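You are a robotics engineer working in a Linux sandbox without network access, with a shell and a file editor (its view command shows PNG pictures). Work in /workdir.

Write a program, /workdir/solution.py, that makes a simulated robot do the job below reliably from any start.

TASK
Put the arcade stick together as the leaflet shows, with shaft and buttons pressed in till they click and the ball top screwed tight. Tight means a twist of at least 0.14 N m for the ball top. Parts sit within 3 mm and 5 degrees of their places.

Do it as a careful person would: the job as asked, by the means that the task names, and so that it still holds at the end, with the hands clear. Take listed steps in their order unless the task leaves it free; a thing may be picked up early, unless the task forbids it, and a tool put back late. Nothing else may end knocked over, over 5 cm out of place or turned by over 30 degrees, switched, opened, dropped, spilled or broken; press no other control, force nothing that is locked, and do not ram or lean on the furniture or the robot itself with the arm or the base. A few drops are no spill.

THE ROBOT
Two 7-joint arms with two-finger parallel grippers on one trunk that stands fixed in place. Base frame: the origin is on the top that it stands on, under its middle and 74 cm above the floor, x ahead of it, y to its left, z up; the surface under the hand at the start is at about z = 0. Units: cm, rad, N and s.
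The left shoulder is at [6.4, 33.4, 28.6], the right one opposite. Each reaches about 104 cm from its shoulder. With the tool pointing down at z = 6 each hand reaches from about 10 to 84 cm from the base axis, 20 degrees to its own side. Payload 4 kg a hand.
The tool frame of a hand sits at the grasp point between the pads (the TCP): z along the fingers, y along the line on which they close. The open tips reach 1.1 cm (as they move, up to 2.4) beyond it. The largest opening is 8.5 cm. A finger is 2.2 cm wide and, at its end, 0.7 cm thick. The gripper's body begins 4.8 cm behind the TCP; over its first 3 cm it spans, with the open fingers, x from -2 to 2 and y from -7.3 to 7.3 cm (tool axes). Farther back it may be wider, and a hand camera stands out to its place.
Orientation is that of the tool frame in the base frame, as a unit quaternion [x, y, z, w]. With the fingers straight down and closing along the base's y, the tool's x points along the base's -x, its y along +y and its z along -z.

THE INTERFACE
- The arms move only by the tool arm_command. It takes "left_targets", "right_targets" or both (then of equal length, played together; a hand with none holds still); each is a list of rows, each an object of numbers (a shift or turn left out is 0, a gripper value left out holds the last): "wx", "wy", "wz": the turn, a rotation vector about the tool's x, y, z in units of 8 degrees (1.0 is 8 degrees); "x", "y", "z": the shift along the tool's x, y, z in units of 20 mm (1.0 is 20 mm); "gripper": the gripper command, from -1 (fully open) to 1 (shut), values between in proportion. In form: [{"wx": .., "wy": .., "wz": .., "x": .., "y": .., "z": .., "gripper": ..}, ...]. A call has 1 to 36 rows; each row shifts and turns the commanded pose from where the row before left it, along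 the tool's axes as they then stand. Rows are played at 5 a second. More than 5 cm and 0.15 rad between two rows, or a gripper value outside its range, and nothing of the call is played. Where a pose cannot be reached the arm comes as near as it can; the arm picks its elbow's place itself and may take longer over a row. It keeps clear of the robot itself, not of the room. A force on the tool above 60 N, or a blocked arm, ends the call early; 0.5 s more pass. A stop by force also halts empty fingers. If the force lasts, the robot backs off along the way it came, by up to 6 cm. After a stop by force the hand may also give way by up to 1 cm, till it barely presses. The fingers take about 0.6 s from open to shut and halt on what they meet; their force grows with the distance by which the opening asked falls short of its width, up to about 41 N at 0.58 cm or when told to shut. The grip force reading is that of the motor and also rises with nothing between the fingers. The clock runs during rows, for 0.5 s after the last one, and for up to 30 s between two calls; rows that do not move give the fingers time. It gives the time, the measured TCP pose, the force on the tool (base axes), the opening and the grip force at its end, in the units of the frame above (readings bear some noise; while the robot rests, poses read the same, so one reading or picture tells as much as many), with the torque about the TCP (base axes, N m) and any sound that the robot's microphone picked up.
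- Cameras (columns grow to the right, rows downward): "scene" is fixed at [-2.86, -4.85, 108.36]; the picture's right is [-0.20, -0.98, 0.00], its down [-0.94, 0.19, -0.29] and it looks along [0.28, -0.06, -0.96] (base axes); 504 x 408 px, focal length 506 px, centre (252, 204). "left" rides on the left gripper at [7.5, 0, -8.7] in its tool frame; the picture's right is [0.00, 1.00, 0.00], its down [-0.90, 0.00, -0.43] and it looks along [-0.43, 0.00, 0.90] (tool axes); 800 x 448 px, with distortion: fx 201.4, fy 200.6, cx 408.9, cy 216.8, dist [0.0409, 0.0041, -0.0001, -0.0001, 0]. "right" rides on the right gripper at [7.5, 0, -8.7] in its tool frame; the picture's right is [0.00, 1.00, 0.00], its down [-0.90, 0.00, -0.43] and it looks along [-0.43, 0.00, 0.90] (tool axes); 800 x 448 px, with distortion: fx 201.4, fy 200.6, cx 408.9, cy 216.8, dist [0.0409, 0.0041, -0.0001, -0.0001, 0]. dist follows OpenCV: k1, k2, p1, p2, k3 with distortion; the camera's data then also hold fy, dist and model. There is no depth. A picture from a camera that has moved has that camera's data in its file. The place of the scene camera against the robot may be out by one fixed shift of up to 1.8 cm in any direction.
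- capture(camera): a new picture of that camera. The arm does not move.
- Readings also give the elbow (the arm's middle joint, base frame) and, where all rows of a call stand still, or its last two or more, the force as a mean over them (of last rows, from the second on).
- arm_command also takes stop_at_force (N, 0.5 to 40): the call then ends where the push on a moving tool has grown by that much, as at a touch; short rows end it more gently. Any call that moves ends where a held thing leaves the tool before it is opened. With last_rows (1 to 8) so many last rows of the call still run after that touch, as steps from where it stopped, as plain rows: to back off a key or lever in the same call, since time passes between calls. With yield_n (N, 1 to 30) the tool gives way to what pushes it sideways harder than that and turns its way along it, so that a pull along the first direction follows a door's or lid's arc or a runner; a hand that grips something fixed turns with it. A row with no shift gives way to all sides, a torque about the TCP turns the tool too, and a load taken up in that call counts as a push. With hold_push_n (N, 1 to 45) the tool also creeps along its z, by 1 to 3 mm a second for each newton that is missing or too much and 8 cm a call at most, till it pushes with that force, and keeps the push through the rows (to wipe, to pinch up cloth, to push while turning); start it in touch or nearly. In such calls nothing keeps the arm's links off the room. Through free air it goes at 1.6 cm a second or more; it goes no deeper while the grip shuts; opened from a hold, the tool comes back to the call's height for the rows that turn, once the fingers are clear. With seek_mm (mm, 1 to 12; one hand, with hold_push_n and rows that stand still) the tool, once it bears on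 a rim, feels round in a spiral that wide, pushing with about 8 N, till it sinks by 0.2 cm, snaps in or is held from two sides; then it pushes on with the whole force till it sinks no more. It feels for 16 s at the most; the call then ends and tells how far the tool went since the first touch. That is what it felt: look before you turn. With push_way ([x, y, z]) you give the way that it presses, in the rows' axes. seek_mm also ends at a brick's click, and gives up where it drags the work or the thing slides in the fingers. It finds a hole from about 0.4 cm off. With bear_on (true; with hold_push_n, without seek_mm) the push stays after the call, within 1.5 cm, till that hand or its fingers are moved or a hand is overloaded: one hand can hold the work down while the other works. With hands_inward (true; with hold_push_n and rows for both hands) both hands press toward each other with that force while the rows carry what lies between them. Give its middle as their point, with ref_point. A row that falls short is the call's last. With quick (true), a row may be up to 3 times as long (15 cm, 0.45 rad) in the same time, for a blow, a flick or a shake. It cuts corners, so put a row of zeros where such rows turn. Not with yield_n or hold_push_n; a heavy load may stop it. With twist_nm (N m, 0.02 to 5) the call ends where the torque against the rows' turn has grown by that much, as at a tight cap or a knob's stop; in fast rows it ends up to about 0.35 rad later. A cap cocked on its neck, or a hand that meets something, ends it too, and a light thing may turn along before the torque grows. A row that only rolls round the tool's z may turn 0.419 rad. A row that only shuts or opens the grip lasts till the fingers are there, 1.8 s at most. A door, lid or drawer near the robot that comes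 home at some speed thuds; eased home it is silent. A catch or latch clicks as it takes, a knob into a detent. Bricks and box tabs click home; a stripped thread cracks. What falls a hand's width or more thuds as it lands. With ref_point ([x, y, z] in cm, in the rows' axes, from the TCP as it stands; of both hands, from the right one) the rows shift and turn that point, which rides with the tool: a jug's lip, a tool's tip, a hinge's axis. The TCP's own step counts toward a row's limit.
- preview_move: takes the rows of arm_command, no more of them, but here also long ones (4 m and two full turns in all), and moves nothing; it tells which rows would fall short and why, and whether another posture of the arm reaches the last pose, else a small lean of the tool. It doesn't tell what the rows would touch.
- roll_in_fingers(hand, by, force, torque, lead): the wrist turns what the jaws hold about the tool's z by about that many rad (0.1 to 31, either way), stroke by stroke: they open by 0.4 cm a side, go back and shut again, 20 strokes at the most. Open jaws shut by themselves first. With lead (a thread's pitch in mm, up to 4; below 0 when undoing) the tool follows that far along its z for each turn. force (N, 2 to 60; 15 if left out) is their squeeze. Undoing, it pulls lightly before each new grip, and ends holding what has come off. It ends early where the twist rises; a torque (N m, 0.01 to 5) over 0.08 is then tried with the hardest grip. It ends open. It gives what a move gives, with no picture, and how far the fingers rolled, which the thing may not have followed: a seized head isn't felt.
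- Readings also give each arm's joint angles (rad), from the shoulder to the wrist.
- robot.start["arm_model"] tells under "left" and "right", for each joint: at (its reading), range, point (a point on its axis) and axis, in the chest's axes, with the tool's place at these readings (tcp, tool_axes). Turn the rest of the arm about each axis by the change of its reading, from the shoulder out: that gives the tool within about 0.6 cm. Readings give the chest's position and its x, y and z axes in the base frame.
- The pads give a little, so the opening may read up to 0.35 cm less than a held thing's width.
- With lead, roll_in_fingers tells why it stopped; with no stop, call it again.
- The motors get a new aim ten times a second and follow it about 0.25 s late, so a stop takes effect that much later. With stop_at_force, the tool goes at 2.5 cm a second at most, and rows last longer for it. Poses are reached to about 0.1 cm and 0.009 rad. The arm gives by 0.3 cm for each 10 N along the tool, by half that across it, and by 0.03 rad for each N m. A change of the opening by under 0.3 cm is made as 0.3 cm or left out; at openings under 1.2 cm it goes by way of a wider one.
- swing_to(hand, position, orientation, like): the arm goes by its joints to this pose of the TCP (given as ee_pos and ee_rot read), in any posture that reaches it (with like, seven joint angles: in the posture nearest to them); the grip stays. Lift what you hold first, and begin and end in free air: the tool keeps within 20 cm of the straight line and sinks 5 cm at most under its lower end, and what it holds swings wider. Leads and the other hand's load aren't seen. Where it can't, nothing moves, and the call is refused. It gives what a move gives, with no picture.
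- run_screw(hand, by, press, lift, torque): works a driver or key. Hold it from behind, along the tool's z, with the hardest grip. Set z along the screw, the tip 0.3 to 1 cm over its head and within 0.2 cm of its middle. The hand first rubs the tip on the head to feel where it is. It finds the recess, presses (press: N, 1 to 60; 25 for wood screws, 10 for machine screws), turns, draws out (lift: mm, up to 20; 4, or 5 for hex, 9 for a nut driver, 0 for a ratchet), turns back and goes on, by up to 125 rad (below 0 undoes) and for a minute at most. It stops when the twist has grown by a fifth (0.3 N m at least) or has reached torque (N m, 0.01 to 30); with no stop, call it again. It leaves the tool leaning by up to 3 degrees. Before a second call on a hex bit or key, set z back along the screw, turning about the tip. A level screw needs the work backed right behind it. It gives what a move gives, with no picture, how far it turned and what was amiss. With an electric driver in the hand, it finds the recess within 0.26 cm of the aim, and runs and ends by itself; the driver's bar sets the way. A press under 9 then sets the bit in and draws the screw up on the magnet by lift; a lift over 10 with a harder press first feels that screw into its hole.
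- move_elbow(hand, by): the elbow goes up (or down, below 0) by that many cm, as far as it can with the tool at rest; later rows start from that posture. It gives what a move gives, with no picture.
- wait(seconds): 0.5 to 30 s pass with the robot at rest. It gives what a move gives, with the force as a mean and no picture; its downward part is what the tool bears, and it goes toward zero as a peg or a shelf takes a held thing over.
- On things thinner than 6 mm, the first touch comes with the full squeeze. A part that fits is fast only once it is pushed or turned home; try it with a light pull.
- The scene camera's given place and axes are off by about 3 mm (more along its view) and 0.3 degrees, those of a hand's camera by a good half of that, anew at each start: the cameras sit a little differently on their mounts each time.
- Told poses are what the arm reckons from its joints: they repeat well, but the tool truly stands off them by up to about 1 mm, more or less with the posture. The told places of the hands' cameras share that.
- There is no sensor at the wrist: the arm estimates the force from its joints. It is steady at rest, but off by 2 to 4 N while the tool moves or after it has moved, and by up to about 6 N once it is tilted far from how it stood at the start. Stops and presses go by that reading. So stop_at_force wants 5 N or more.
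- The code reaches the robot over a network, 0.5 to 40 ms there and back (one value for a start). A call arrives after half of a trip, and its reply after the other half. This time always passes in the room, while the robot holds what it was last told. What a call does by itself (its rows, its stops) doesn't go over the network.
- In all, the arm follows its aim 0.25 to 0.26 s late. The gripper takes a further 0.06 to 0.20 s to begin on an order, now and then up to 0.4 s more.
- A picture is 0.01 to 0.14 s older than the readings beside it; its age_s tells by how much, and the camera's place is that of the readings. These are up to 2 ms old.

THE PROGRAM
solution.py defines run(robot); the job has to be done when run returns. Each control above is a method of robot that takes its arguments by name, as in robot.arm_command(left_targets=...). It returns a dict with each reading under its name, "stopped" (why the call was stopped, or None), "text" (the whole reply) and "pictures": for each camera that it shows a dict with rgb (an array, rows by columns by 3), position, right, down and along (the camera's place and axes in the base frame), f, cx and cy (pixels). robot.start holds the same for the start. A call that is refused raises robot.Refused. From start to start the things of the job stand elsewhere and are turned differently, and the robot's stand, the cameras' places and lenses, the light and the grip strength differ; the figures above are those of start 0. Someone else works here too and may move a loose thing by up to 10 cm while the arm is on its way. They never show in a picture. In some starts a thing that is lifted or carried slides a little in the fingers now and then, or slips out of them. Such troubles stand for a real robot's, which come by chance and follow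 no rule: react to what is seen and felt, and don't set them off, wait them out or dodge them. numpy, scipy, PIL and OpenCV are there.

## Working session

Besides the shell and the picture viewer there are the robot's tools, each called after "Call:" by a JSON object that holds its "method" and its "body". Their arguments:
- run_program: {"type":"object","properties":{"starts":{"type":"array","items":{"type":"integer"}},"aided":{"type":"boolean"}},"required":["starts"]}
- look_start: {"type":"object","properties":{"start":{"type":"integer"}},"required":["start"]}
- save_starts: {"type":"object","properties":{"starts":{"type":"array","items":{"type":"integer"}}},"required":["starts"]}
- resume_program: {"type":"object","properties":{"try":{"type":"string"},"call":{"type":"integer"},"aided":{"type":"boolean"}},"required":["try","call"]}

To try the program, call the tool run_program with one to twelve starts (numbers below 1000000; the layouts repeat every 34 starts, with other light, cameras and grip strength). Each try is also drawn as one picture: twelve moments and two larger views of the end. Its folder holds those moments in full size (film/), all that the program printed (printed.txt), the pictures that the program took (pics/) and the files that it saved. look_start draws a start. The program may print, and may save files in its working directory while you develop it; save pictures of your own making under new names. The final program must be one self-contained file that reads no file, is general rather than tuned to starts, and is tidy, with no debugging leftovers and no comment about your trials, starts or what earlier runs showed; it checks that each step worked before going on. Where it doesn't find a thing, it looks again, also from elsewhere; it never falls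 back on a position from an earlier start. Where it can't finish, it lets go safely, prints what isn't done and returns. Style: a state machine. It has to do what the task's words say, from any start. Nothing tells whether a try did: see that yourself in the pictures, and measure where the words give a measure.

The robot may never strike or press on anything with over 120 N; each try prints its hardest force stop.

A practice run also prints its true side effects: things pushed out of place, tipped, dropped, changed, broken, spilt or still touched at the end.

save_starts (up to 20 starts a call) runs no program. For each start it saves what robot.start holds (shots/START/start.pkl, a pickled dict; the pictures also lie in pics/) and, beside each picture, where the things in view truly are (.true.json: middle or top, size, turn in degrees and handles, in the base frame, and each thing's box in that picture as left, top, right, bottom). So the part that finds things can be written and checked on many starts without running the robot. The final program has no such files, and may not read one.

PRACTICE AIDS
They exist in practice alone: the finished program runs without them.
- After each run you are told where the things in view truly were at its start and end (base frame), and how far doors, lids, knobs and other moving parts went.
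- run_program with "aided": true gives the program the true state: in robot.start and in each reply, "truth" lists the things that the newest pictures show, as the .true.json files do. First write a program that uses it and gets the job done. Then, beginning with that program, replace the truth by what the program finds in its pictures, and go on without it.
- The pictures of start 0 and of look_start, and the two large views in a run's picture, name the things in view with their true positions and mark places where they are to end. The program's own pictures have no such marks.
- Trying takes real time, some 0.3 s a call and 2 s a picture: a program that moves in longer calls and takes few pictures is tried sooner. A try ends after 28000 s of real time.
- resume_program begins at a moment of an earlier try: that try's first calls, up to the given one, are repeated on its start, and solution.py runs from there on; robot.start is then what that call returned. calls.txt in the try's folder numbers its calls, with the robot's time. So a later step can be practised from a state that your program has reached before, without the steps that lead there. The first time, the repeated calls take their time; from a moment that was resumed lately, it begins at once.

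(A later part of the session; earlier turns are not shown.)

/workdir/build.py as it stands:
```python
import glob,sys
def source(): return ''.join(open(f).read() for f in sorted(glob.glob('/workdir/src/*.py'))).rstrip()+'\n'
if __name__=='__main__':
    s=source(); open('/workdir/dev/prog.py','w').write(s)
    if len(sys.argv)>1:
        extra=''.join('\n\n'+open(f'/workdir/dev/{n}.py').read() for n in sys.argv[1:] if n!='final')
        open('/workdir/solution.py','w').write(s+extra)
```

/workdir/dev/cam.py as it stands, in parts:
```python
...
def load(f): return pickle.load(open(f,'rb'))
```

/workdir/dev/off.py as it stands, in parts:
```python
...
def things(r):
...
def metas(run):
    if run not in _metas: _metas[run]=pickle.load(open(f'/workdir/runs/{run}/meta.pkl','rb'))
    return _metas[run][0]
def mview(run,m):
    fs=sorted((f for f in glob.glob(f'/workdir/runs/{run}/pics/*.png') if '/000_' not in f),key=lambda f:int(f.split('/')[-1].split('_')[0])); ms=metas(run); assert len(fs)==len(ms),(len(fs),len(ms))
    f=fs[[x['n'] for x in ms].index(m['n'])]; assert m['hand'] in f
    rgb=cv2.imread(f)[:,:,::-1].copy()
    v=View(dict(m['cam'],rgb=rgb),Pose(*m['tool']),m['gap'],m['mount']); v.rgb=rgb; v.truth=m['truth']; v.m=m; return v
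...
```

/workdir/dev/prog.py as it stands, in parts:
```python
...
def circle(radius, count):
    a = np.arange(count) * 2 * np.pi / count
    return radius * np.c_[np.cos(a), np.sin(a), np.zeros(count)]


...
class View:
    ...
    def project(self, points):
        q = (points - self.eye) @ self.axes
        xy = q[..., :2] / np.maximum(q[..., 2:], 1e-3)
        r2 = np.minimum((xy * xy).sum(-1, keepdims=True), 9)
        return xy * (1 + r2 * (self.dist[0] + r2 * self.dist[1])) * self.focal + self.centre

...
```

```bash
cd /workdir; cat src/80_arm.py; cat dev/wrap.py dev/lg.sh dev/off.py dev/mock.py
```

```text
# ------------------------------------------------------------ driving an arm

ROW_KEYS = ("x", "y", "z", "wx", "wy", "wz")
GIVE = 0.06     # how far an arm gives for each newton
HOME_JOINTS = [-0.2, 0.3, 0.0, 1.45, 0.0, 1.45, 1.8]


class Dropped(Exception):
    """The held part has left the fingers."""


class Blocked(Exception):
    """A move has met something, or has fallen short."""


class Stuck(Exception):
    """The job can't be taken any further."""


class Link:
    """The robot, with its newest readings and the clicks it has heard."""

    def __init__(self, robot):
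        self.robot, self.readings, self.clicks = robot, robot.start, 0

    def call(self, control, **arguments):
        self.readings = getattr(self.robot, control)(**arguments)
        self.clicks += any(sound in str(self.readings.get("heard")) for sound in ("snap", "click"))
        return self.readings

    def play(self, rows, **options):
        """Play rows, given for each hand that is to move. Tells whether they ran to their end."""
        count = max(map(len, rows.values()))
        rows = {hand: some + [{"x": 0.0}] * (count - len(some)) for hand, some in rows.items()}
        for first in range(0, count, 36):
            targets = {f"{hand}_targets": some[first:first + 36] for hand, some in rows.items()}
            if self.call("arm_command", **targets, **options)["stopped"]:
                return False
        return True


class Arm:
    """One arm with its gripper and its camera."""

    def __init__(self, link, hand):
        self.link, self.hand = link, hand
        self.side = 1 if hand == "left" else -1
        self.home = Pose(np.array([47.0, 42.0 * self.side, 34.0]), tool_axes(self.side * np.pi / 2))
        self.aim = self.pose        # the commanded pose, from which rows are reckoned
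        self.mount = np.zeros(6)    # how the camera sits off its told place
        self.calibrated = False
        self.ground = None          # the table's tint in this camera
        self.load = None            # the held part, in the tool frame

    def read(self, name):
        return self.link.readings[f"{self.hand}_{name}"]

    @property
    def pose(self):
        return Pose(np.array(self.read("ee_pos"), float), Rotation.from_quat(self.read("ee_rot")).as_matrix())

    @property
    def gap(self):
        return max(float(self.read("finger_gap")), 0.0)

    def look(self):
        picture = self.link.robot.capture(camera=self.hand)["pictures"][self.hand]
        return View(picture, self.pose, self.gap, self.mount)

    def rows(self, legs, step):
        """The rows that lead along some legs. The aim moves on to their end."""
        poses = [self.aim] + [pose for leg in legs for pose in paced(leg, step)]
        changes = [np.r_[(b.p - a.p) @ a.R / 2, Rotation.from_matrix(a.R.T @ b.R).as_rotvec() / np.radians(8)]
                   for a, b in zip(poses, poses[1:])]
        self.aim = poses[-1]
        return [dict(zip(ROW_KEYS, change.tolist())) for change in changes or [np.zeros(6)]]

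    def reckon(self):
        """Believe the readings where they differ from the aim by more than the arm's own scatter."""
        pose = self.pose
        self.aim = Pose(np.where(np.abs(pose.p - self.aim.p) > 0.13, pose.p, self.aim.p),
                        pose.R if turn_between(pose, self.aim) > 0.011 else self.aim.R)

    def play(self, rows, gap=None, **options):
        """Play rows, opening or shutting to a gap on the way. Tells whether they ran to their end."""
        if gap is not None:
            rows[min(2, len(rows) - 1)]["gripper"] = float(np.clip(1 - gap / 4.25, -1, 1))
        ended = self.link.play({self.hand: rows}, **options)
        self.reckon()
        if self.load is not None and self.gap < 0.45 * self.load.shape.width:
            raise Dropped
        return ended

    def follow(self, legs, goal, step=4.5, gap=None):
        if not self.play(self.rows(legs, step), gap) or np.linalg.norm(self.pose.p - goal.p) > 1.5:
            raise Blocked

    def move(self, goal, step=2.5, gap=None):
        self.follow([line(self.aim, goal)], goal, step, gap)

    def travel(self, goal, heights, gap=None):
        """Go to a pose over everything on the table, and keep the elbow up."""
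        body = [*hand_points(self.gap, self.gap if gap is None else gap), *(self.load.rings() if self.load else ())]
        legs = route(self.hand, self.aim, goal, np.concatenate(body), heights)
        if legs is None:
            raise Blocked
        self.follow(legs, goal, gap=gap)
        if self.load is None and self.swivelled(0.7):
            self.link.call("move_elbow", hand=self.hand, by=15)
            self.reckon()

    def settle(self, goal, tolerance):
        """Nudge the aim till the readings lie within a tolerance of a pose, sideways."""
        for _ in range(3):
            error = (goal.p - self.pose.p) * (1, 1, 0)
            if np.abs(error).max() < tolerance:
                break
            self.aim = Pose(goal.p - 0.8 * error + (self.aim.p - goal.p) * UP, self.aim.R)
            self.move(Pose(self.aim.p + 0.8 * error, self.aim.R), 0.5)

    def lower(self, z, force, step=0.5):
        """Go straight down or up to a height, but stop at a touch. Tells whether it got there untouched."""
        return self.play(self.rows([line(self.aim, raised(self.aim, z - self.aim.p[2]))], step), stop_at_force=force)

    def push(self, force, **options):
        """Press straight down with a force. The aim stays as much deeper as the arm gives."""
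        self.play(self.rows([], 1) * 4, hold_push_n=force, push_way=(-UP @ self.aim.R).tolist(), **options)
        self.aim = raised(self.aim, -GIVE * max(self.read("contact_force")[2], 0))

    def set_gap(self, gap):
        self.play(self.rows([], 1), gap)

    def swivelled(self, most):
        return abs(self.read("joint angles")[2]) > most

    def swing_home(self):
        """Go to the resting pose by the joints, which also untangles the elbow."""
        self.link.call("swing_to", hand=self.hand, position=self.home.p.tolist(),
                       orientation=Rotation.from_matrix(self.home.R).as_quat().tolist(), like=HOME_JOINTS)
        self.aim = self.home
        self.reckon()


# ---- development wrapper
import pickle, time, traceback, base64, io
np.set_printoptions(precision=2, suppress=True, linewidth=200)
RESUME = None
STOP_AFTER = 99
class Proxy:
    def __init__(s, robot):
        s.r = robot; s.start = robot.start; s.Refused = robot.Refused; s.n = 0; s.log = open('log.txt', 'w', buffering=1)
        s.truth = robot.start.get('truth'); s.metas = []; s.A = None; s.state = ''; s.clock = robot.start.get('clock', 0)
    def say(s, *a): print(*a, file=s.log)
    def __getattr__(s, name):
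        def f(**k):
            try: r = getattr(s.r, name)(**k)
            except s.Refused as e: s.say('  REFUSED', name, e); raise
            s.n += 1
            if r.get('truth') is not None and name == 'capture': s.truth = r['truth']
            if name == 'capture':
                arm = s.A.arms[k['camera']]; p = r['pictures'][k['camera']]
                s.metas.append(dict(n=s.n, state=s.state, hand=arm.hand, tool=tuple(arm.pose), gap=arm.gap, mount=arm.mount.copy(), truth=r.get('truth'),
                    cam={a: b for a, b in p.items() if a != 'rgb'}, load=pk(arm.load), part=pk(s.A.part), fitted=len(s.A.scene.fitted), case=s.A.scene.case and tuple(s.A.scene.case), ground=arm.ground,
                    board=s.A.scene.board and tuple(s.A.scene.board)))
                s.say('  %d capture %s' % (s.n, arm.hand)); return r
            s.clock = r.get('clock', s.clock)
            hs = [h for h in ('left', 'right') if h + '_targets' in k or k.get('hand') == h] or [s.A.arm.hand]
            ex = [x for x in r['text'].split('\n') if x and not x.startswith(('left_', 'right_', 'chest', 'clock', 'left joints', 'right joints', 'truth'))]
            o = {a: b for a, b in k.items() if not a.endswith('targets') and a not in ('hand', 'position', 'orientation', 'like', 'push_way')}
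            for h in hs:
                R = Rotation.from_quat(r[h + '_ee_rot']).as_matrix(); y, p = np.degrees(yaw_pitch(R))
                s.say('  %d %.1f %s %s n%d p%s y%.1f/%.1f/%.1f F%s g%.2f q%s' % (s.n, s.clock, name[:4], h[0], len(k.get(h + '_targets', ())), np.array(r[h + '_ee_pos']), y, p, np.degrees(R[2, 1]),
                      np.round(r[h + '_contact_force']).astype(int), r[h + '_finger_gap'], np.round(r[h + '_joint angles'], 1)), o or '', ' | '.join(ex)[:330])
            return r
        return f
def pk(p): return None if p is None else (p.shape.name, p.colour, p.foot.copy(), p.axis.copy(), float(p.score), p.sure)
SH = {s.name: s for s in (LARGE, SMALL, SHAFT, SLEEVE, COLLAR, BALL)}
def unpk(t): return None if t is None else Part(SH[t[0]], *t[1:])
def snapshot(A, state):
    sc = A.scene
    return dict(state=state.name, case=sc.case and tuple(sc.case), leaflet=sc.leaflet and tuple(sc.leaflet), board=sc.board and tuple(sc.board), table=sc.table, parts=[pk(p) for p in sc.parts], fitted=len(sc.fitted),
        arms={h: (a.mount, a.calibrated, a.ground, pk(a.load), tuple(a.aim)) for h, a in A.arms.items()}, hand=A.arm.hand, part=pk(A.part), part_i=sc.parts.index(A.part) if A.part in sc.parts else None,
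        grip=A.grip and (A.grip.cost, A.grip.hand, tuple(A.grip.pose), A.grip.opening), aim_at=A.aim_at and tuple(A.aim_at))
def restore(A, d):
    sc = A.scene
    sc.case, sc.leaflet, sc.board = (d[k] and Frame(*d[k]) for k in ('case', 'leaflet', 'board')); sc.table = d['table']; sc.parts = [unpk(p) for p in d['parts']]; sc.fitted = list(STEPS[:d['fitted']])
    for h, (m, c, g, l, aim) in d['arms'].items(): a = A.arms[h]; a.mount, a.calibrated, a.ground, a.load, a.aim = m, c, g, unpk(l), Pose(*aim)
    A.arm = A.arms[d['hand']]; A.part = sc.parts[d['part_i']] if d['part_i'] is not None else unpk(d['part'])
    A.grip = d['grip'] and Grip(d['grip'][0], d['grip'][1], Pose(*d['grip'][2]), d['grip'][3]); A.aim_at = d['aim_at'] and Pose(*d['aim_at'])
    return State[d['state']]
def near_truth(px, part):
    T = [t for t in px.truth or () if part.shape.name.split()[-1] in t['name'] or np.linalg.norm(np.subtract(t['centre'], part.middle)) < 1.5]
    if not T: return ''
    t = min(T, key=lambda t: np.linalg.norm(np.subtract(t['centre'], part.middle)))
    return '~ %s err%s tilt %s' % (t['name'], part.middle - t['centre'], t['tilt'])
def show(p): return '%s %s mid%s ax%s s%.2f' % (p.colour, p.shape.name, p.middle, p.axis, p.score)
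def run(robot):
    px = Proxy(robot); A = px.A = Assembly(px); state = State.START; snaps = {}; t0 = time.time(); trail = []
    if RESUME: d = pickle.loads(base64.b64decode(RESUME)); state = restore(A, d); px.n = d['n']
    G = globals()
    def spy(name, fmt):
        f = G[name]
        def g(*a, **k):
            t = time.process_time(); r = f(*a, **k); m = fmt(r, a, k)
            if m: px.say('    %s: %s (%.2fs)' % (name, m, time.process_time() - t))
            return r
        G[name] = g
    def case_err(c):
        T = [t for t in px.truth or () if 'case' in t['name']]
        return '%s %.2f' % (np.array(c[:2]), np.degrees(c[2])) + (' true %s %s' % (T[0]['centre'][:2], T[0]['yaw']) if T else '')
    spy('identify', lambda r, a, k: k.get('thorough', True) and show(r) + near_truth(px, r))
    spy('find_load', lambda r, a, k: 'foot %s->%s slant %.1f->%.1f s%.2f %s' % (a[1].foot, r.foot, np.degrees(slant(a[1].axis)), np.degrees(slant(r.axis)), r.score, near_truth(px, r.in_base(a[0].tool))))
    spy('fit_case', lambda r, a, k: '%s met %.2f %s' % (case_err(r[0]), r[2], '' if r[1] is None else np.r_[r[1][:3], np.degrees(r[1][3:])]))
    try:
        while state is not State.DONE and len(A.scene.fitted) < STOP_AFTER:
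            px.state = state.name; snaps[px.n] = dict(snapshot(A, state), n=px.n); k = len(A.scene.fitted)
            px.say('%s step %d call %d t=%.0f' % (state.name, k, px.n, px.clock))
            if state.name in ('RECOVER', 'SET_DOWN', 'GIVE_UP', 'SURVEY') or A.visits[state] >= 1 + A.visits[State.SET_DOWN]: trail.append('%d%s' % (k, state.name[:3].lower()))
            old = state; state = A.enter(state)
            if old is State.SURVEY: px.say('    parts:', '; '.join('%s %s %s %.1f' % (p.colour, p.shape.name, p.middle[:2].round(), p.score) for p in A.scene.parts))
            if old.name in ('CHOOSE', 'INSPECT', 'AIM') and A.grip: px.say('    grip %s cost %.1f p%s yp%s open %.1f' % (A.grip.hand, A.grip.cost, A.grip.pose.p, np.degrees(yaw_pitch(A.grip.pose.R)).round(), A.grip.opening))
            if old is State.ALIGN: px.say('    aim', A.aim_at.p)
    except Exception: tb = traceback.format_exc(); px.say(tb); print(tb[-200:])
    print('fitted', len(A.scene.fitted), 'sim %.0f real %.0f' % (px.clock, time.time() - t0), ' '.join(trail)[:300])
    pickle.dump((px.metas, snaps), open('meta.pkl', 'wb'))
#!/bin/bash
# lg.sh RUN FROM TO : log between first lines matching FROM and TO
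sed -n "/$2/,/$3/p" /workdir/runs/$1/log.txt | grep -v ' capture ' | sed -E 's/ q\[[^]]*\]//; s/\{.stop_at_force.: ([0-9]+)\}/sf\1/; s/the force on the tool changed.*//; s/arm_ //; s/ +/ /g' | cut -c1-${4:-200}
import sys,pickle,glob,time,numpy as np,cv2
sys.path[:0]=['/workdir','/workdir/dev']
import build; open('/workdir/dev/prog.py','w').write(build.source())
import prog as P
from prog import *
import truth as _t
def things(r):
    out={(t['name'],tuple(t['centre'])):t for t in _t.things(r)}
    for f in glob.glob(f'/workdir/runs/014_start{r}/*.pkl'):
        for t in pickle.load(open(f,'rb'))['truth']:
            if not any(k[0]==t['name'] and np.linalg.norm(np.subtract(k[1],t['centre']))<1 for k in out): out[(t['name'],tuple(t['centre']))]=t
    for f in sorted(glob.glob(f'/workdir/runs/*_start*/meta.pkl')):
        if int(f.split('start')[1].split('/')[0])%34!=r or int(f.split('/')[-2][:3]) in SKIP: continue
        for m in pickle.load(open(f,'rb'))[0][:8]:
            for t in (m['truth'] or ()) if m['state']=='SURVEY' and m['fitted']==0 else ():
                if not any(k[0]==t['name'] and np.linalg.norm(np.subtract(k[1],t['centre']))<1 for k in out): out[(t['name'],tuple(t['centre']))]=t
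    return list(out.values())
SKIP=()
np.set_printoptions(precision=2,suppress=True,linewidth=170)
def pose_of(st,h): return Pose(np.array(st[h+'_ee_pos'],float),Rotation.from_quat(st[h+'_ee_rot']).as_matrix())
def oldview(f,h=None):
    d=pickle.load(open(f,'rb')); st=d['state']
    if h is None: h='left' if f.split('/')[-1][0] in 'Ll' else 'right'
    v=View(d,pose_of(st,h),st[h+'_finger_gap'],np.zeros(6)); v.truth=d.get('truth'); v.rgb=d['rgb']; return v
SURV=(1,2,4,7,13,14,17,19,22,23,24,31)
def survey(r): return [oldview(f'/workdir/runs/014_start{r}/{n}.pkl') for n in 'R1 L1 R3 L3 R0 L0 R2 L2'.split()]
def sheet(ims,cols,f='/workdir/m.png'):
    ims=[i for i in ims if i is not None]
    while len(ims)%cols: ims.append(ims[0]*0)
    cv2.imwrite(f,np.vstack([np.hstack(ims[r:r+cols]) for r in range(0,len(ims),cols)]))
def overlay(v,part,half=None,size=440,text=''):
    uv=v.project(part.middle); half=half or max(14,1.25*max(part.shape.radius*1.25,part.shape.height*.55)*v.scale(part.middle)); sc=size/2/half
    M=np.array([[sc,0,size/2-sc*uv[0]],[0,sc,size/2-sc*uv[1]]])
    im=cv2.warpAffine(np.ascontiguousarray(v.rgb[:,:,::-1]),M,(size,size),flags=cv2.INTER_CUBIC)
    if im.mean()<70: im=np.uint8(255*(im/255.)**.6)
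    p,t,w=outline(part.shape,part.foot,part.axis,v.eye); px=v.project(p)
    for q,ww,sh in zip(px*sc+M[:,2],w,v.shows(px)): cv2.circle(im,(int(round(q[0])),int(round(q[1]))),1,(0,0,255) if not sh else (255,0,255) if ww==1 else (255,255,0),-1)
    cv2.putText(im,text,(2,12),0,.42,(255,0,255)); return im
SH={s.name:s for s in (LARGE,SMALL,SHAFT,SLEEVE,COLLAR,BALL)}
def unpk(t): return None if t is None else Part(SH[t[0]],*t[1:])
_metas={}
def metas(run):
    if run not in _metas: _metas[run]=pickle.load(open(f'/workdir/runs/{run}/meta.pkl','rb'))
    return _metas[run][0]
def mview(run,m):
    fs=sorted((f for f in glob.glob(f'/workdir/runs/{run}/pics/*.png') if '/000_' not in f),key=lambda f:int(f.split('/')[-1].split('_')[0])); ms=metas(run); assert len(fs)==len(ms),(len(fs),len(ms))
    f=fs[[x['n'] for x in ms].index(m['n'])]; assert m['hand'] in f
    rgb=cv2.imread(f)[:,:,::-1].copy()
    v=View(dict(m['cam'],rgb=rgb),Pose(*m['tool']),m['gap'],m['mount']); v.rgb=rgb; v.truth=m['truth']; v.m=m; return v
def crop(v,point,half_cm=2.6,size=440,text='',gamma=1):
    uv=v.project(np.asarray(point,float)); half=half_cm*v.scale(np.asarray(point,float)); sc=size/2/half
    M=np.array([[sc,0,size/2-sc*uv[0]],[0,sc,size/2-sc*uv[1]]])
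    im=cv2.warpAffine(np.ascontiguousarray(v.rgb[:,:,::-1]),M,(size,size),flags=cv2.INTER_CUBIC)
    if gamma!=1: im=np.uint8(255*(im/255.)**gamma)
    cv2.putText(im,text,(2,12),0,.42,(255,0,255)); return im
"""Logic-only mock of the robot: python mock.py [drop probability] starts..."""
from off import *
import prog, random, io, contextlib, traceback
NAMES={'large':LARGE,'small':SMALL,'lever':SHAFT,'shaft':SLEEVE,'dust':COLLAR,'ball':BALL}
class Refused(Exception): pass
class Mock:
    Refused=Refused
    def __init__(s,r,pdrop=0,seed=0):
        s.rng=np.random.default_rng(seed+r); s.pdrop=pdrop; s.t=0; s.drops=[]; T=things(r); s.parts=[]; s.fixed=[]; s.worst=0
        cols={LARGE:list(s.rng.permutation(['red','yellow','green','blue']*2)),SMALL:list(s.rng.permutation(['white','black']))}
        fr=lambda t,d=0:Frame(t['centre'][0],t['centre'][1],np.radians(t['yaw']+d))
        for t in T:
            k=t['name'].split()[0]
            if k in NAMES:
                S=NAMES[k]; c=cols[S].pop() if S in cols else {SHAFT:None,BALL:'red'}.get(S,'black'); a=np.radians(t['tilt']); y=np.radians(t['yaw'])
                ax=np.array([np.sin(a)*np.cos(y),np.sin(a)*np.sin(y),np.cos(a)]) if a>.1 else UP
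                s.parts.append(Part(S,c and str(c),np.array(t['centre'])-ax*S.height/2,ax,.8))
            elif 'case' in t['name']: s.case=fr(t)
            elif 'board' in t['name']: s.board=fr(t)
            elif 'leaflet' in t['name']: f=fr(t); s.leaflet=Frame(*f.world((0,-9.87,0))[:2],f.yaw)
        if not hasattr(s,'leaflet') and hasattr(s,'case'): s.leaflet=Frame(*s.case.world((0,19,0))[:2],s.case.yaw)
        s.complete=len(s.parts)==14 and hasattr(s,'case') and hasattr(s,'board')
        s.pose={'left':Pose(np.array([45.,10,30]),tool_axes(0.)),'right':Pose(np.array([44.,-45,30]),tool_axes(0.))}; s.gap={'left':8.5,'right':8.5}; s.held={'left':None,'right':None}
        s.start=s.reply()
    def reply(s,**k):
        d=dict(stopped=None,text='',clock=s.t)
        for h,p in s.pose.items(): d.update({h+'_ee_pos':p.p.tolist(),h+'_ee_rot':Rotation.from_matrix(p.R).as_quat().tolist(),h+'_finger_gap':s.gap[h],h+'_contact_force':[0,0,0],h+'_joint angles':[0]*7})
        d.update(k); return d
    def level(s,p): return PANEL if np.all(np.abs(s.case.local(p)[:2])<(15,10)) else 1. if np.all(np.abs(s.board.local(p)[:2])<BOARD[:2]) else 0.
    def settle(s,p):
        t=np.degrees(angle_between(p.axis,UP)); S=p.shape
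        to={LARGE:0 if t<42 else 83 if t<140 else 180,SMALL:0 if t<36 else 83 if t<145 else 180,SHAFT:0 if t<5 else 90,SLEEVE:0 if t<19 else 90 if t<161 else 180,COLLAR:0 if t<79 else 145 if t<130 else 180,BALL:0 if t<17 else t}[S]
        h=unit(p.axis*(1,1,0)); ax=UP if to==0 else h*np.sin(np.radians(to))+UP*np.cos(np.radians(to)); p=p.turned_to(ax)
        return replace(p,foot=p.foot*(1,1,0)+UP*(s.level(p.foot)+sag(S,ax)))
    def grip(s,h,g):
        P=s.pose[h]
        if s.held[h] is not None:
            if g>s.gap[h]+.2:
                p=s.held[h].in_base(P); s.held[h]=None; st=STEPS[len(s.fixed)]; seat=s.case.world((*st.place,st.foot))
                if np.linalg.norm((p.foot-seat)[:2])<.3 and p.axis[2]>.99: assert p.shape is st.shape and st.colour in (None,p.colour); s.fixed.append(p)
                else: s.parts.append(s.settle(p))
            else: return
        elif g<s.gap[h]:
            for p in s.parts:
                q=p.in_tool(P); w=[p.shape.width]+([2*p.shape.radius] if p.shape is COLLAR and p.axis[2]<0 else [])
                if abs(q.pivot[0])<1.3 and abs(q.pivot[1])<1 and -1<q.pivot[2]<3.2 and g<w[-1]<s.gap[h]: s.parts.remove(p); s.held[h]=q; s.gap[h]=w[-1]-.05; return
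        s.gap[h]=g
    def arm_command(s,left_targets=(),right_targets=(),stop_at_force=None,hold_push_n=None,**k):
        assert 0<max(len(left_targets),len(right_targets))<=36; s.t+=.5+.2*max(len(left_targets),len(right_targets))
        for h,rows in (('left',left_targets),('right',right_targets)):
            for r in rows:
                d=np.array([r.get(k,0) for k in ROW_KEYS]); P=s.pose[h]; assert all(type(v) is float for v in r.values()),r
                assert np.linalg.norm(d[:3])*2<=5 and np.linalg.norm(d[3:])*np.radians(8)<=.15,d
                s.pose[h]=Pose(P.p+P.R@d[:3]*2,P.R@turn(d[3:]*np.radians(8))); s.worst=max(s.worst,strain(h,s.pose[h],3.1))
                if 'gripper' in r: s.grip(h,(1-r['gripper'])*4.25)
                if s.held[h] is not None and s.pose[h].p[2]>8 and len(rows)>6 and not stop_at_force and s.rng.random()<s.pdrop/15:
                    p=s.held[h].in_base(s.pose[h]); s.held[h]=None; s.gap[h]=0
                    for _ in range(99):
                        q=s.settle(replace(p,foot=p.foot+s.rng.normal(0,3,3),axis=unit(s.rng.normal(0,1,3)+.5*UP))); sc=s.scene(); 
                        H=Heights(sc,Pose(np.array([47.,-99,99]),tool_axes(0.)))
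                        if H.room(np.concatenate(q.rings())[None],0.2)[0]>-.25: break
                    s.parts.append(q); s.drops.append('%s@%.0f/%.0f'%(q.shape.name.split()[0],np.degrees(angle_between(q.axis,UP)),s.level(q.foot))); return s.reply(stopped='left')
        return s.reply(heard='snap' if hold_push_n else None)
    def swing_to(s,hand,position,orientation,like): s.t+=4; s.pose[hand]=Pose(np.array(position),Rotation.from_quat(orientation).as_matrix()); return s.reply()
    def wait(s,seconds): return s.reply()
    def move_elbow(s,hand,by): return s.reply()
    def roll_in_fingers(s,hand,**k):
        p=s.held[hand]
        if p is not None and p.in_base(s.pose[hand]).axis[2]<.995: s.pose[hand]=s.pose[hand]; return s.reply()
        if p is not None: s.grip(hand,4.3); s.pose[hand]=raised(s.pose[hand],-.6)
        return s.reply(stopped='the twist at the wrist rose to the torque asked for')
    def capture(s,camera):
        P=s.pose[camera]; s.cam=camera; R=P.R@np.array([[0,1,0],[-.9,0,-.43],[-.43,0,.9]]).T
        return s.reply(pictures={camera:dict(rgb=np.zeros((56,100,3),np.uint8),f=25,cx=50,cy=28,position=P.p+P.R@(7.5,0,-8.7),right=R[:,0],down=R[:,1],along=R[:,2])})
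    def scene(s,sc=None):
        sc=sc or Scene(); sc.case,sc.board,sc.leaflet=s.case,s.board,s.leaflet; sc.table=np.array([[-15,-70],[75,-70],[75,70],[-15,70]],np.float32)
        sc.parts=[replace(p,sure=False) if p.shape is SHAFT else Part(p.shape,p.colour,p.middle*(1,1,0)+UP*s.level(p.foot),UP,.8) for p in s.parts]; return sc
def patch(M):
    def identify(views,near,colour,levels,reach=1.2,thorough=True,**k):
        c=[p for p in M.parts if p.colour==colour and np.linalg.norm((p.middle-near)[:2])<reach+.8]
        if not c: return Part(SHAPES_OF_COLOUR[colour][0],colour,near*(1,1,0),UP,.1)
        M.last=c[0]; return replace(c[0].turned_to(UP) if c[0].shape is BALL else c[0],score=.8)
    def find_hole(views,ball):
        return -M.last.axis if any(-M.last.axis@unit(v.eye-ball.pivot)>.5 for v in views) else None
    def find_load(view,load):
        p=M.held[M.cam]; return replace(p.turned_to(load.axis) if p.shape is BALL else p,score=.8)
    prog.identify=identify; prog.find_hole=find_hole; prog.find_load=find_load
    prog.fit_case=lambda views,case,fitted,reaches,mount=None,blinds=():(M.case,mount,.9)
    prog.parts_in_view=lambda *a,**k:[]
    prog.Scene.survey=lambda sc,views,*a:(M.scene(sc),[np.zeros(3)]*2)[1]
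    for f in EXTRA: f(M)
EXTRA=[]
try: exec(open('/workdir/dev/mock_extra.py').read())
except FileNotFoundError: pass
def one(r,pdrop=0,seed=0,verbose=False):
    M=Mock(r,pdrop,seed)
    if not M.complete: return print(r,'incomplete truth')
    patch(M); A=Assembly(M); st=State.START; trail=[]; t0=time.time(); out=io.StringIO()
    try:
        with contextlib.redirect_stdout(out):
            while st is not State.DONE:
                if verbose or st.name in ('RECOVER','SET_DOWN','GIVE_UP','SURVEY'): trail.append('%d%s'%(len(A.scene.fitted),st.name[:3].lower()))
                st=A.enter(st)
    except Exception: print(traceback.format_exc()[-600:])
    print(r,'OK ' if len(M.fixed)==14 else 'BAD',len(M.fixed),'t%.0f strain %.2f cpu %.0f'%(M.t,M.worst,time.time()-t0),M.drops,' '.join(trail)[:2000 if verbose else 150],out.getvalue()[:70].strip() if len(M.fixed)<14 else '',flush=True)
    return M,A
if __name__=='__main__':
    for r in sys.argv[2:]: one(int(r),float(sys.argv[1]))
```

```bash
cd /workdir; ls runs | tr '\n' ' '; echo; for s in 4; do echo "== $s"; dev/lg.sh 019_start$s "CHOOSE step 8" "GIVE_UP" 190 | head -42; done
```

```text
003_start2 004_start0 005_start0 006_start0 007_start0 008_start0 008_start13 009_start0 010_start0 011_start0 012_start0 013_start0 014_start1 014_start13 014_start14 014_start17 014_start19 014_start2 014_start22 014_start23 014_start24 014_start31 014_start4 014_start7 015_start0 016_start0 017_start0 017_start1 018_start10 018_start11 018_start13 018_start17 018_start2 018_start3 018_start4 018_start5 018_start6 018_start7 018_start8 018_start9 019_start10 019_start11 019_start13 019_start17 019_start2 019_start3 019_start4 019_start5 019_start6 019_start7 019_start8 019_start9 
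== 4
CHOOSE step 8 call 178 t=247
 179 250.2 r n14 p[ 47.12 -41.87 34.02] y-89.8/0.1/0.2 F[ 0 -1 0] g0.00 
 grip left cost 2.2 p[ 3.68 -21.01 3.93] yp[-15. 0.] open 5.6
INSPECT step 8 call 179 t=250
 180 254.9 l n24 p[ 12.1 -19.55 17.75] y-6.0/-0.1/0.3 F[ 0 -3 -1] g5.69 stops so far: 1 | stopped in row 21 (left hand): the arm was blocked (arm near the other arm); the commanded pose is n
 grip left cost 2.2 p[ 3.68 -21.01 3.93] yp[-15. 0.] open 5.6
RECOVER step 8 call 180 t=255
 181 256.8 l n3 p[ 12.36 -19.43 20.73] y-5.8/0.0/0.3 F[ 0 -3 0] g5.69 stops so far: 1
CHOOSE step 8 call 181 t=257
 grip left cost 0.6 p[ 3.68 -21.01 3.93] yp[-15. 0.] open 5.6
INSPECT step 8 call 181 t=257
 182 258.0 l n5 p[ 9.51 -20.21 18.54] y-8.7/0.0/0.1 F[ 0 -2 0] g5.69 left hand out of reach, approached as far as the arm can: row 3 (row 3: the arm would meet the other arm; short by 1.9 cm
 grip left cost 0.6 p[ 3.68 -21.01 3.93] yp[-15. 0.] open 5.6
RECOVER step 8 call 182 t=258
 183 258.8 l n3 p[ 9.56 -20.19 18.72] y-8.7/0.1/0.1 F[-1 -2 0] g5.69 left hand out of reach, approached as far as the arm can: row 1 (row 1: the arm would meet the other arm; short by 0.5 cm
RECOVER step 8 call 183 t=259
 184 259.5 l n3 p[ 9.56 -20.19 18.71] y-8.7/0.1/0.1 F[-1 -2 0] g5.69 left hand out of reach, approached as far as the arm can: row 1 (row 1: the arm would meet the other arm; short by 0.7 cm
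RECOVER step 8 call 184 t=260
 185 260.2 l n3 p[ 9.57 -20.19 18.7 ] y-8.7/0.1/0.1 F[-1 -2 -1] g5.69 left hand out of reach, approached as far as the arm can: row 1 (row 1: the arm would meet the other arm; short by 0.7 c
RECOVER step 8 call 185 t=260
 186 260.9 l n3 p[ 9.56 -20.19 18.71] y-8.7/0.1/0.1 F[-1 -2 0] g5.69 left hand out of reach, approached as far as the arm can: row 1 (row 1: the arm would meet the other arm; short by 0.7 cm
RECOVER step 8 call 186 t=261
 187 261.6 l n3 p[ 9.56 -20.19 18.71] y-8.7/0.1/0.1 F[-1 -2 0] g5.69 left hand out of reach, approached as far as the arm can: row 1 (row 1: the arm would meet the other arm; short by 0.7 cm
RECOVER step 8 call 187 t=262
 188 262.3 l n3 p[ 9.57 -20.19 18.71] y-8.7/0.1/0.1 F[-1 -2 0] g5.69 left hand out of reach, approached as far as the arm can: row 1 (row 1: the arm would meet the other arm; short by 0.7 cm
RECOVER step 8 call 188 t=262
 189 263.0 l n3 p[ 9.56 -20.19 18.71] y-8.7/0.1/0.1 F[-1 -2 0] g5.69 left hand out of reach, approached as far as the arm can: row 1 (row 1: the arm would meet the other arm; short by 0.7 cm
RECOVER step 8 call 189 t=263
 190 263.7 l n3 p[ 9.57 -20.19 18.71] y-8.7/0.1/0.1 F[-1 -2 0] g5.69 left hand out of reach, approached as far as the arm can: row 1 (row 1: the arm would meet the other arm; short by 0.7 cm
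RECOVER step 8 call 190 t=264
 191 264.4 l n3 p[ 9.56 -20.19 18.71] y-8.7/0.1/0.1 F[-1 -2 0] g5.69 left hand out of reach, approached as far as the arm can: row 1 (row 1: the arm would meet the other arm; short by 0.7 cm
RECOVER step 8 call 191 t=264
 192 265.1 l n3 p[ 9.57 -20.19 18.71] y-8.7/0.1/0.1 F[-1 -2 0] g5.69 left hand out of reach, approached as far as the arm can: row 1 (row 1: the arm would meet the other arm; short by 0.7 cm
RECOVER step 8 call 192 t=265
 193 265.9 l n3 p[ 9.56 -20.19 18.71] y-8.7/0.1/0.1 F[-1 -2 0] g5.69 left hand out of reach, approached as far as the arm can: row 1 (row 1: the arm would meet the other arm; short by 0.7 cm
RECOVER step 8 call 193 t=266
 194 266.6 l n3 p[ 9.56 -20.19 18.71] y-8.7/0.1/0.1 F[-1 -2 -1] g5.69 left hand out of reach, approached as far as the arm can: row 1 (row 1: the arm would meet the other arm; short by 0.7 c
RECOVER step 8 call 194 t=267
 195 267.3 l n3 p[ 9.57 -20.19 18.71] y-8.7/0.1/0.1 F[-1 -2 -1] g5.69 left hand out of reach, approached as far as the arm can: row 1 (row 1: the arm would meet the other arm; short by 0.7 c
RECOVER step 8 call 195 t=267
GIVE_UP step 8 call 195 t=267
```

```bash
cd /workdir; for s in 7; do echo "== $s"; grep -m1 "parts:" runs/019_start$s/log.txt | cut -c1-700; sed -n "/CHOOSE step 1/,/GIVE_UP/p" runs/019_start$s/log.txt | grep -v capture | cut -c1-210 | tail -n +24 | head -24; done
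```

```text
== 7
    parts: white small button [ 11. -13.] 1.4; green large button [ 50. -33.] 1.8; red large button [ 13. -25.] 2.4; black small button [20. 20.] 1.6; black dust collar [-6. 19.] 1.1; yellow large button [ 28. -39.] 2.3; red large button [ 6. 15.] 1.2; red large button [ 39. -49.] 2.1; yellow large button [ 43. -19.] 1.3; green large button [ 47. -14.] 1.0; blue large button [ 37. -27.] 2.5; blue large button [ 51. -23.] 2.2; black sleeve [2. 8.] 1.1; None shaft [ 1. 22.] 0.4
    find_load: foot [-0.05  0.    3.92]->[-0.08 -0.09  3.88] slant -0.0->-0.8 s0.72 ~ small arcade button err[ 0.05 -0.16 -0.01] tilt 0 (0.01s)
    fit_case: [26.27 -7.3 ] 314.96 true [26.2, -7.1] -45.0 met 0.91  (0.01s)
    aim [ 38.71 -10.01   9.08]
INSERT step 1 call 57 t=96
  58 97.5 arm_ r n4 p[38.63 -9.98 10.01] y-44.7/-0.3/-0.0 F[0 0 1] g2.71 q[ 0.3  0.6 -0.5  2.   0.4  0.7  1.4]  
  59 99.2 arm_ r n6 p[ 38.66 -10.03   9.  ] y-44.8/-0.3/-0.0 F[-1 -2  1] g2.71 q[ 0.3  0.6 -0.5  2.   0.4  0.7  1.4] {'stop_at_force': 7} 
PRESS step 1 call 59 t=99
  60 100.1 arm_ r n1 p[ 38.68 -10.02   9.11] y-45.3/-0.3/-0.0 F[ 1 -1  1] g3.67 q[ 0.3  0.6 -0.4  2.   0.4  0.7  1.4]  
  61 101.0 arm_ r n2 p[ 38.64 -10.    11.1 ] y-45.3/-0.3/-0.0 F[ 1 -1  0] g3.67 q[ 0.3  0.5 -0.5  1.9  0.4  0.7  1.4]  
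  62 102.4 arm_ r n2 p[ 38.72 -10.19  10.64] y-45.3/-0.3/-0.0 F[1 0 0] g0.00 q[ 0.3  0.5 -0.5  1.9  0.4  0.7  1.4]  
  63 103.8 arm_ r n4 p[ 38.61 -10.14   9.13] y-45.3/-0.3/-0.0 F[2 0 1] g0.00 q[ 0.3  0.6 -0.5  2.   0.4  0.7  1.4] {'stop_at_force': 8} 
  64 105.1 arm_ r n4 p[ 38.72 -10.14   9.11] y-45.2/-0.3/0.1 F[-4 -4 25] g0.00 q[ 0.3  0.6 -0.5  2.   0.4  0.7  1.4] {'hold_push_n': 25} 
  65 106.4 arm_ r n4 p[ 38.69 -10.17   9.  ] y-45.2/-0.3/0.2 F[-6 -5 34] g0.00 q[ 0.3  0.6 -0.5  2.   0.4  0.7  1.4] {'hold_push_n': 35} heard: snap
  66 107.5 arm_ r n3 p[ 38.63 -10.13  11.12] y-45.3/-0.2/0.1 F[0 0 0] g0.00 q[ 0.3  0.5 -0.5  1.9  0.4  0.7  1.4]  
CHOOSE step 2 call 66 t=108
  67 110.4 arm_ r n11 p[ 46.94 -42.05  34.02] y-90.0/-0.1/-0.1 F[-1  0  1] g0.00 q[-0.4  0.3 -0.3  1.4  0.1  1.4  1.7]  
    grip left cost 4.8 p[ 12.69 -24.68   3.92] yp[180.  -5.] open 5.6
INSPECT step 2 call 67 t=110
  68 115.3 arm_ l n25 p[ 12.57 -24.68  29.98] y-179.7/-4.9/-0.2 F[ 1  0 -1] g5.64 q[ 1.6  0.7  0.4  0.9 -0.4  1.6 -1.3]  stops so far: 1 | stopped in row 22 (left hand): the arm was blocked (arm near the other 
    grip left cost 4.8 p[ 12.69 -24.68   3.92] yp[180.  -5.] open 5.6
RECOVER step 2 call 68 t=115
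  69 116.4 arm_ l n3 p[ 12.65 -24.65  33.13] y-179.7/-4.9/-0.0 F[1 0 0] g5.64 q[ 1.6  0.7  0.4  0.8 -0.4  1.7 -1.3]  stops so far: 1
CHOOSE step 2 call 69 t=116
    grip left cost 1.9 p[ 12.69 -24.68   3.92] yp[180.  -5.] open 5.6
```

```bash
cd /workdir; for s in 10 17; do echo "== $s"; grep -m1 "parts:" runs/019_start$s/log.txt | grep -o "None shaft.*"; sed -n "/CHOOSE step 10/,/GIVE_UP/p" runs/019_start$s/log.txt | grep -v capture | cut -c1-330 | head -16; done
```

```text
== 10
None shaft [-8. -6.] 0.4
CHOOSE step 10 call 222 t=319
    grip right cost 4.9 p[-8.01 -6.73  7.59] yp[ 75. -15.] open 3.1
INSPECT step 10 call 222 t=319
  223 326.6 arm_ r n36 p[ 4.03 -9.11 16.72] y34.9/-14.8/-0.3 F[1 0 0] g3.09 q[ 1.2  0.1 -0.8  2.4  0.5  0.7  1.4]  
  224 328.4 arm_ r n6 p[-7.95 -6.8  17.58] y75.1/-14.9/-0.2 F[ 0 -1  2] g3.09 q[ 1.4  0.2 -0.9  2.3  0.6  0.7  1.7]  
  225 329.3 move r n0 p[-7.96 -6.8  17.58] y75.0/-14.8/-0.1 F[ 0 -1  2] g3.09 q[ 1.4  0.2 -0.9  2.3  0.6  0.7  1.7] {'by': 15} right hand out of reach, approached as far as the arm can: row 1
    identify: None shaft mid[-6.6  -4.96  4.45] ax[-0.  0.  1.] s0.40~ shaft sleeve err[-33.7  -22.96   2.55] tilt 0 (0.02s)
CHOOSE step 10 call 226 t=329
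SURVEY step 10 call 226 t=329
    parts: black dust collar [21. 18.] 1.5; red ball top [36.  5.] 2.3; black sleeve [27. 18.] 1.2; None shaft [-7. -5.] 0.4
RECOVER step 10 call 226 t=329
  227 330.6 arm_ r n3 p[-7.99 -6.8  20.62] y75.0/-15.0/-0.1 F[0 0 0] g3.09 q[ 1.3  0.1 -1.   2.2  0.4  0.8  1.9]  
CHOOSE step 10 call 227 t=331
SURVEY step 10 call 227 t=331
    parts: black dust collar [21. 18.] 1.5; red ball top [36.  5.] 2.3; black sleeve [27. 18.] 1.2; None shaft [-7. -5.] 0.4
RECOVER step 10 call 227 t=331
== 17
None shaft [65.  3.] 0.3
CHOOSE step 10 call 265 t=400
  266 403.6 arm_ r n14 p[ 47.09 -41.96  34.01] y-90.0/0.0/-0.2 F[0 0 0] g0.00 q[-0.5  0.3 -0.4  1.4  0.1  1.4  1.7]  
    grip left cost 4.8 p[-16.94  -4.84   7.59] yp[-60. -15.] open 3.1
INSPECT step 10 call 266 t=404
    grip left cost 4.8 p[-16.94  -4.84   7.59] yp[-60. -15.] open 3.1
RECOVER step 10 call 266 t=404
  267 404.7 arm_ l n3 p[47.04 41.97 36.98] y90.0/-0.2/0.0 F[ 0 -1 -1] g8.51 q[-0.2  0.3  0.   1.4  0.   1.5  1.8]  
CHOOSE step 10 call 267 t=405
    grip left cost 4.0 p[-16.94  -4.84   7.59] yp[-60. -15.] open 3.1
INSPECT step 10 call 267 t=405
    grip left cost 4.0 p[-16.94  -4.84   7.59] yp[-60. -15.] open 3.1
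RECOVER step 10 call 267 t=405
  268 406.2 arm_ l n3 p[47.03 41.95 39.98] y90.0/-0.2/0.0 F[0 1 1] g8.51 q[-0.2  0.3  0.   1.3  0.   1.6  1.8]  
CHOOSE step 10 call 268 t=406
    grip left cost 4.0 p[-16.94  -4.84   7.59] yp[-60. -15.] open 3.1
INSPECT step 10 call 268 t=406
```

```bash
cd /workdir; grep -h -o "out of reach.*\|stopped in row [0-9]* (.*" runs/019_*/log.txt runs/017_*/log.txt | sed -E 's/[0-9.]+//g' | cut -c1-230 | sort | uniq -c | sort -rn | head -20
```

```text
     55 stopped in row  (left hand): the force on the tool changed by as much as was asked; the commanded pose now lies on the row's line, as far along as the tool got
     27 out of reach, approached as far as the arm can: row  (row : the arm would meet the other arm; short by  cm and  rad) | stops so far: 
     25 stopped in row  (right hand): the force on the tool changed by as much as was asked; the commanded pose now lies on the row's line, as far along as the tool got
     14 out of reach, approached as far as the arm can: row 
     13 stopped in row  (left hand): the force on the tool passed its limit at  N (the readings are from after the stop); the commanded pose is now the measured one
      9 out of reach, approached as far as the arm can: row  (row : joint  at its end ( is at the shoulder); short by  cm and  rad)
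      6 stopped in row  (left hand): it sank and bears again, or is held from two sides; the commanded pose is now the measured one
      2 stopped in row  (left hand): the arm was blocked (arm near the other arm); the commanded pose is now the measured one
      1 stopped in row  (right hand): it sank and bears again, or is held from two sides; the commanded pose is now the measured one
      1 stopped in row  (left hand): the held thing left the tool; the commanded pose is now the measured one
      1 out of reach, approached as far as the arm can: row  (row : the arm would meet the other arm; short by  cm and  rad)
```

```bash
cd /workdir/dev; cat > t15.py <<'E'
from off import *
for r in (10,17):
    T=things(r)
    print(r,[(t['name'][:9],t['centre'],t['yaw']) for t in T if any(k in t['name'] for k in ('board','lever','case'))])
    ms,sn=pickle.load(open(f'/workdir/runs/019_start{r}/meta.pkl','rb'))
    seen=set()
    for n,d in sn.items():
        if d['board'] and d['board'] not in seen: seen.add(d['board']); print(n,d['state'],np.array(d['board']),np.degrees(d['board'][2]))
E
python t15.py; grep -v capture ../runs/019_start10/log.txt | sed -n '/^SURVEY step 10/,+3p' | head -5 | cut -c1-300; cat ../truth.py
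```

```text
10 [('lever sha', [40.9, 23.5, 4.5], 83.0), ('arcade st', [33.5, -13.6, 2.9], -90.0), ('peg board', [37.3, 18.4, 1.3], -97.0)]
18 CHOOSE [-10.67 -12.     4.71] 270.0
17 [('lever sha', [23.7, 20.9, 4.5], 93.0), ('arcade st', [23.5, -13.6, 2.9], -90.0), ('peg board', [21.1, 15.3, 1.3], -87.0)]
18 CHOOSE [68.33  8.67  1.54] 88.5
200 INSPECT [-19.67 -10.67   4.69] 268.5
SURVEY step 10 call 226 t=329
    parts: black dust collar [21. 18.] 1.5; red ball top [36.  5.] 2.3; black sleeve [27. 18.] 1.2; None shaft [-7. -5.] 0.4
RECOVER step 10 call 226 t=329
  227 330.6 arm_ r n3 p[-7.99 -6.8  20.62] y75.0/-15.0/-0.1 F[0 0 0] g3.09 q[ 1.3  0.1 -1.   2.2  0.4  0.8  1.9]  
SURVEY step 10 call 227 t=331
import json,glob
def things(i):
    out={}
    for f in glob.glob(f'/workdir/shots/{i}/pics/*.true.json'):
        for t in json.load(open(f))['things']:
            out[(t['name'],tuple(t['centre']))]=t
    return list(out.values())
```

```bash
cd /workdir; ls runs/019_start13 runs/019_start13/film | tr '\n' ' '; echo; grep -v capture runs/019_start13/log.txt | grep -n "passed its limit" | head -2 | cut -c1-200; n=$(grep -v capture runs/019_start13/log.txt | grep -n "passed its limit" | head -1 | cut -d: -f1); grep -v capture runs/019_start13/log.txt | sed -n "$((n-12)),$((n))p" | cut -c1-180; cd dev; python -c "
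from off import *
print([(t['name'][:9],t['centre'],t['yaw'],t.get('size')) for t in things(13) if any(k in t['name'] for k in ('board','leaf','case'))])
ms,sn=pickle.load(open('/workdir/runs/019_start13/meta.pkl','rb'))
print(list(sn.values())[-1]['leaflet'],list(sn.values())[-1]['board'])"
```

```text
runs/019_start13: calls.txt film film.png log.txt meta.pkl pics printed.txt solution.py  runs/019_start13/film: 00_0s.png 01_28s.png 02_53s.png 03_76s.png 04_99s.png 05_127s.png 06_166s.png 07_213s.png 08_268s.png 09_333s.png 10_417s.png 11_502s.png 
517:  302 440.8 arm_ l n6 p[46.39 47.25 13.89] y-121.5/-31.9/0.4 F[-1  1  1] g5.72 q[-0.6  0.8 -0.1  1.4 -0.2  1.5 -0.5]  stops so far: 1, the hardest at 87 N | stopped in row 6 (left hand): the force
528:  306 445.4 arm_ l n6 p[46.16 47.69 14.06] y-120.4/-32.7/0.1 F[-1 -1  3] g5.72 q[-0.6  0.8 -0.1  1.3 -0.2  1.5 -0.5]  stops so far: 2, the hardest at 87 N | stopped in row 6 (left hand): the force
SET_DOWN step 13 call 295 t=427
  296 431.5 arm_ l n17 p[45.56 45.93  4.79] y-120.0/15.0/0.4 F[ 1 -1  0] g3.35 q[-0.   0.6  0.2  2.1  0.3  0.2 -1.2]  
  297 433.4 arm_ l n7 p[45.56 45.97  3.3 ] y-120.0/15.0/0.3 F[ 0 -1 -1] g3.35 q[-0.   0.6  0.2  2.2  0.3  0.2 -1.2] {'stop_at_force': 6} 
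  298 434.4 arm_ l n1 p[45.56 45.97  3.3 ] y-120.0/15.0/0.3 F[ 0 -1 -1] g4.39 q[-0.   0.6  0.2  2.2  0.3  0.2 -1.2]  
  299 435.5 arm_ l n3 p[45.6 45.9  6.8] y-119.9/15.0/0.5 F[ 0 -2 -1] g4.39 q[-0.   0.5  0.2  2.1  0.3  0.3 -1.2]  
CHOOSE step 13 call 299 t=436
    grip left cost 15.2 p[46.31 47.25  2.98] yp[-120.  -40.] open 5.7
INSPECT step 13 call 299 t=436
  300 438.9 arm_ l n14 p[46.56 47.05 14.22] y-120.1/-35.1/0.6 F[-6 -7 25] g5.72 q[-0.6  0.8 -0.1  1.3 -0.2  1.5 -0.5]  
    identify: red ball top mid[45.36 46.79  1.7 ] ax[ 0. -0.  1.] s0.67~ ball top err[-0.14 -0.11 -0.  ] tilt 106 (0.04s)
    grip left cost 14.2 p[45.85 47.64  2.81] yp[-120.  -40.] open 5.7
AIM step 13 call 301 t=439
  302 440.8 arm_ l n6 p[46.39 47.25 13.89] y-121.5/-31.9/0.4 F[-1  1  1] g5.72 q[-0.6  0.8 -0.1  1.4 -0.2  1.5 -0.5]  stops so far: 1, the hardest at 87 N | stopped in row 6 (left 
[('arcade st', [33.5, -3.6, 2.9], -90.0, [30.0, 20.0, 5.8]), ('leaflet', [62.4, -3.5, 13.3], -90.0, [42.0, 19.3, 26.5]), ('peg board', [33.9, 26.2, 1.3], -102.0, [17.0, 11.0, 2.6])]
(np.float64(52.28409911262598), np.float64(-3.8320601491337936), np.float64(4.7278284942699464)) (np.float64(33.666666666666664), np.float64(26.0), np.float64(4.485496177625427))
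```

View /workdir/runs/019_start13/film/11_502s.png

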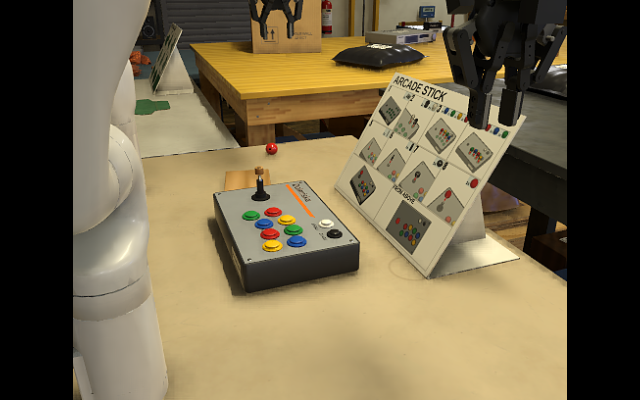

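```bash
cd /workdir/dev; python -c "
from off import *
run='019_start13'
m=[m for m in metas(run) if m['n']==301][0]; v=mview(run,m)
a=np.ascontiguousarray(v.rgb[:,:,::-1]); b=cv2.imread('/workdir/runs/019_start13/pics/000_scene.png'); b=cv2.resize(b,(553,448))
m=metas(run)[0]; v=mview(run,m); c=np.ascontiguousarray(v.rgb[:,:,::-1])
print(m['tool'][0],m['hand'])
for p in ((46,47,0),(56,64,0),(56,64,20),(56,64,35)): cv2.circle(c,tuple(v.project(np.array(p,float)).astype(int).tolist()),4,(255,0,255),1)
d=cv2.resize(cv2.imread('/workdir/runs/019_start13/film/10_417s.png')[:,73:567],(553,448))
cv2.imwrite('/workdir/m.png',np.vstack([np.hstack([a,b]),np.hstack([c,d])]))
ms,sn=pickle.load(open('/workdir/runs/019_start13/meta.pkl','rb'))
t=list(sn.values())[-1]['table'][:,0]; print(t.min(0),t.max(0))
"
```

```text
[47.   41.99 33.99] left
[ -5.5 -63.5] [74. 56.]
```

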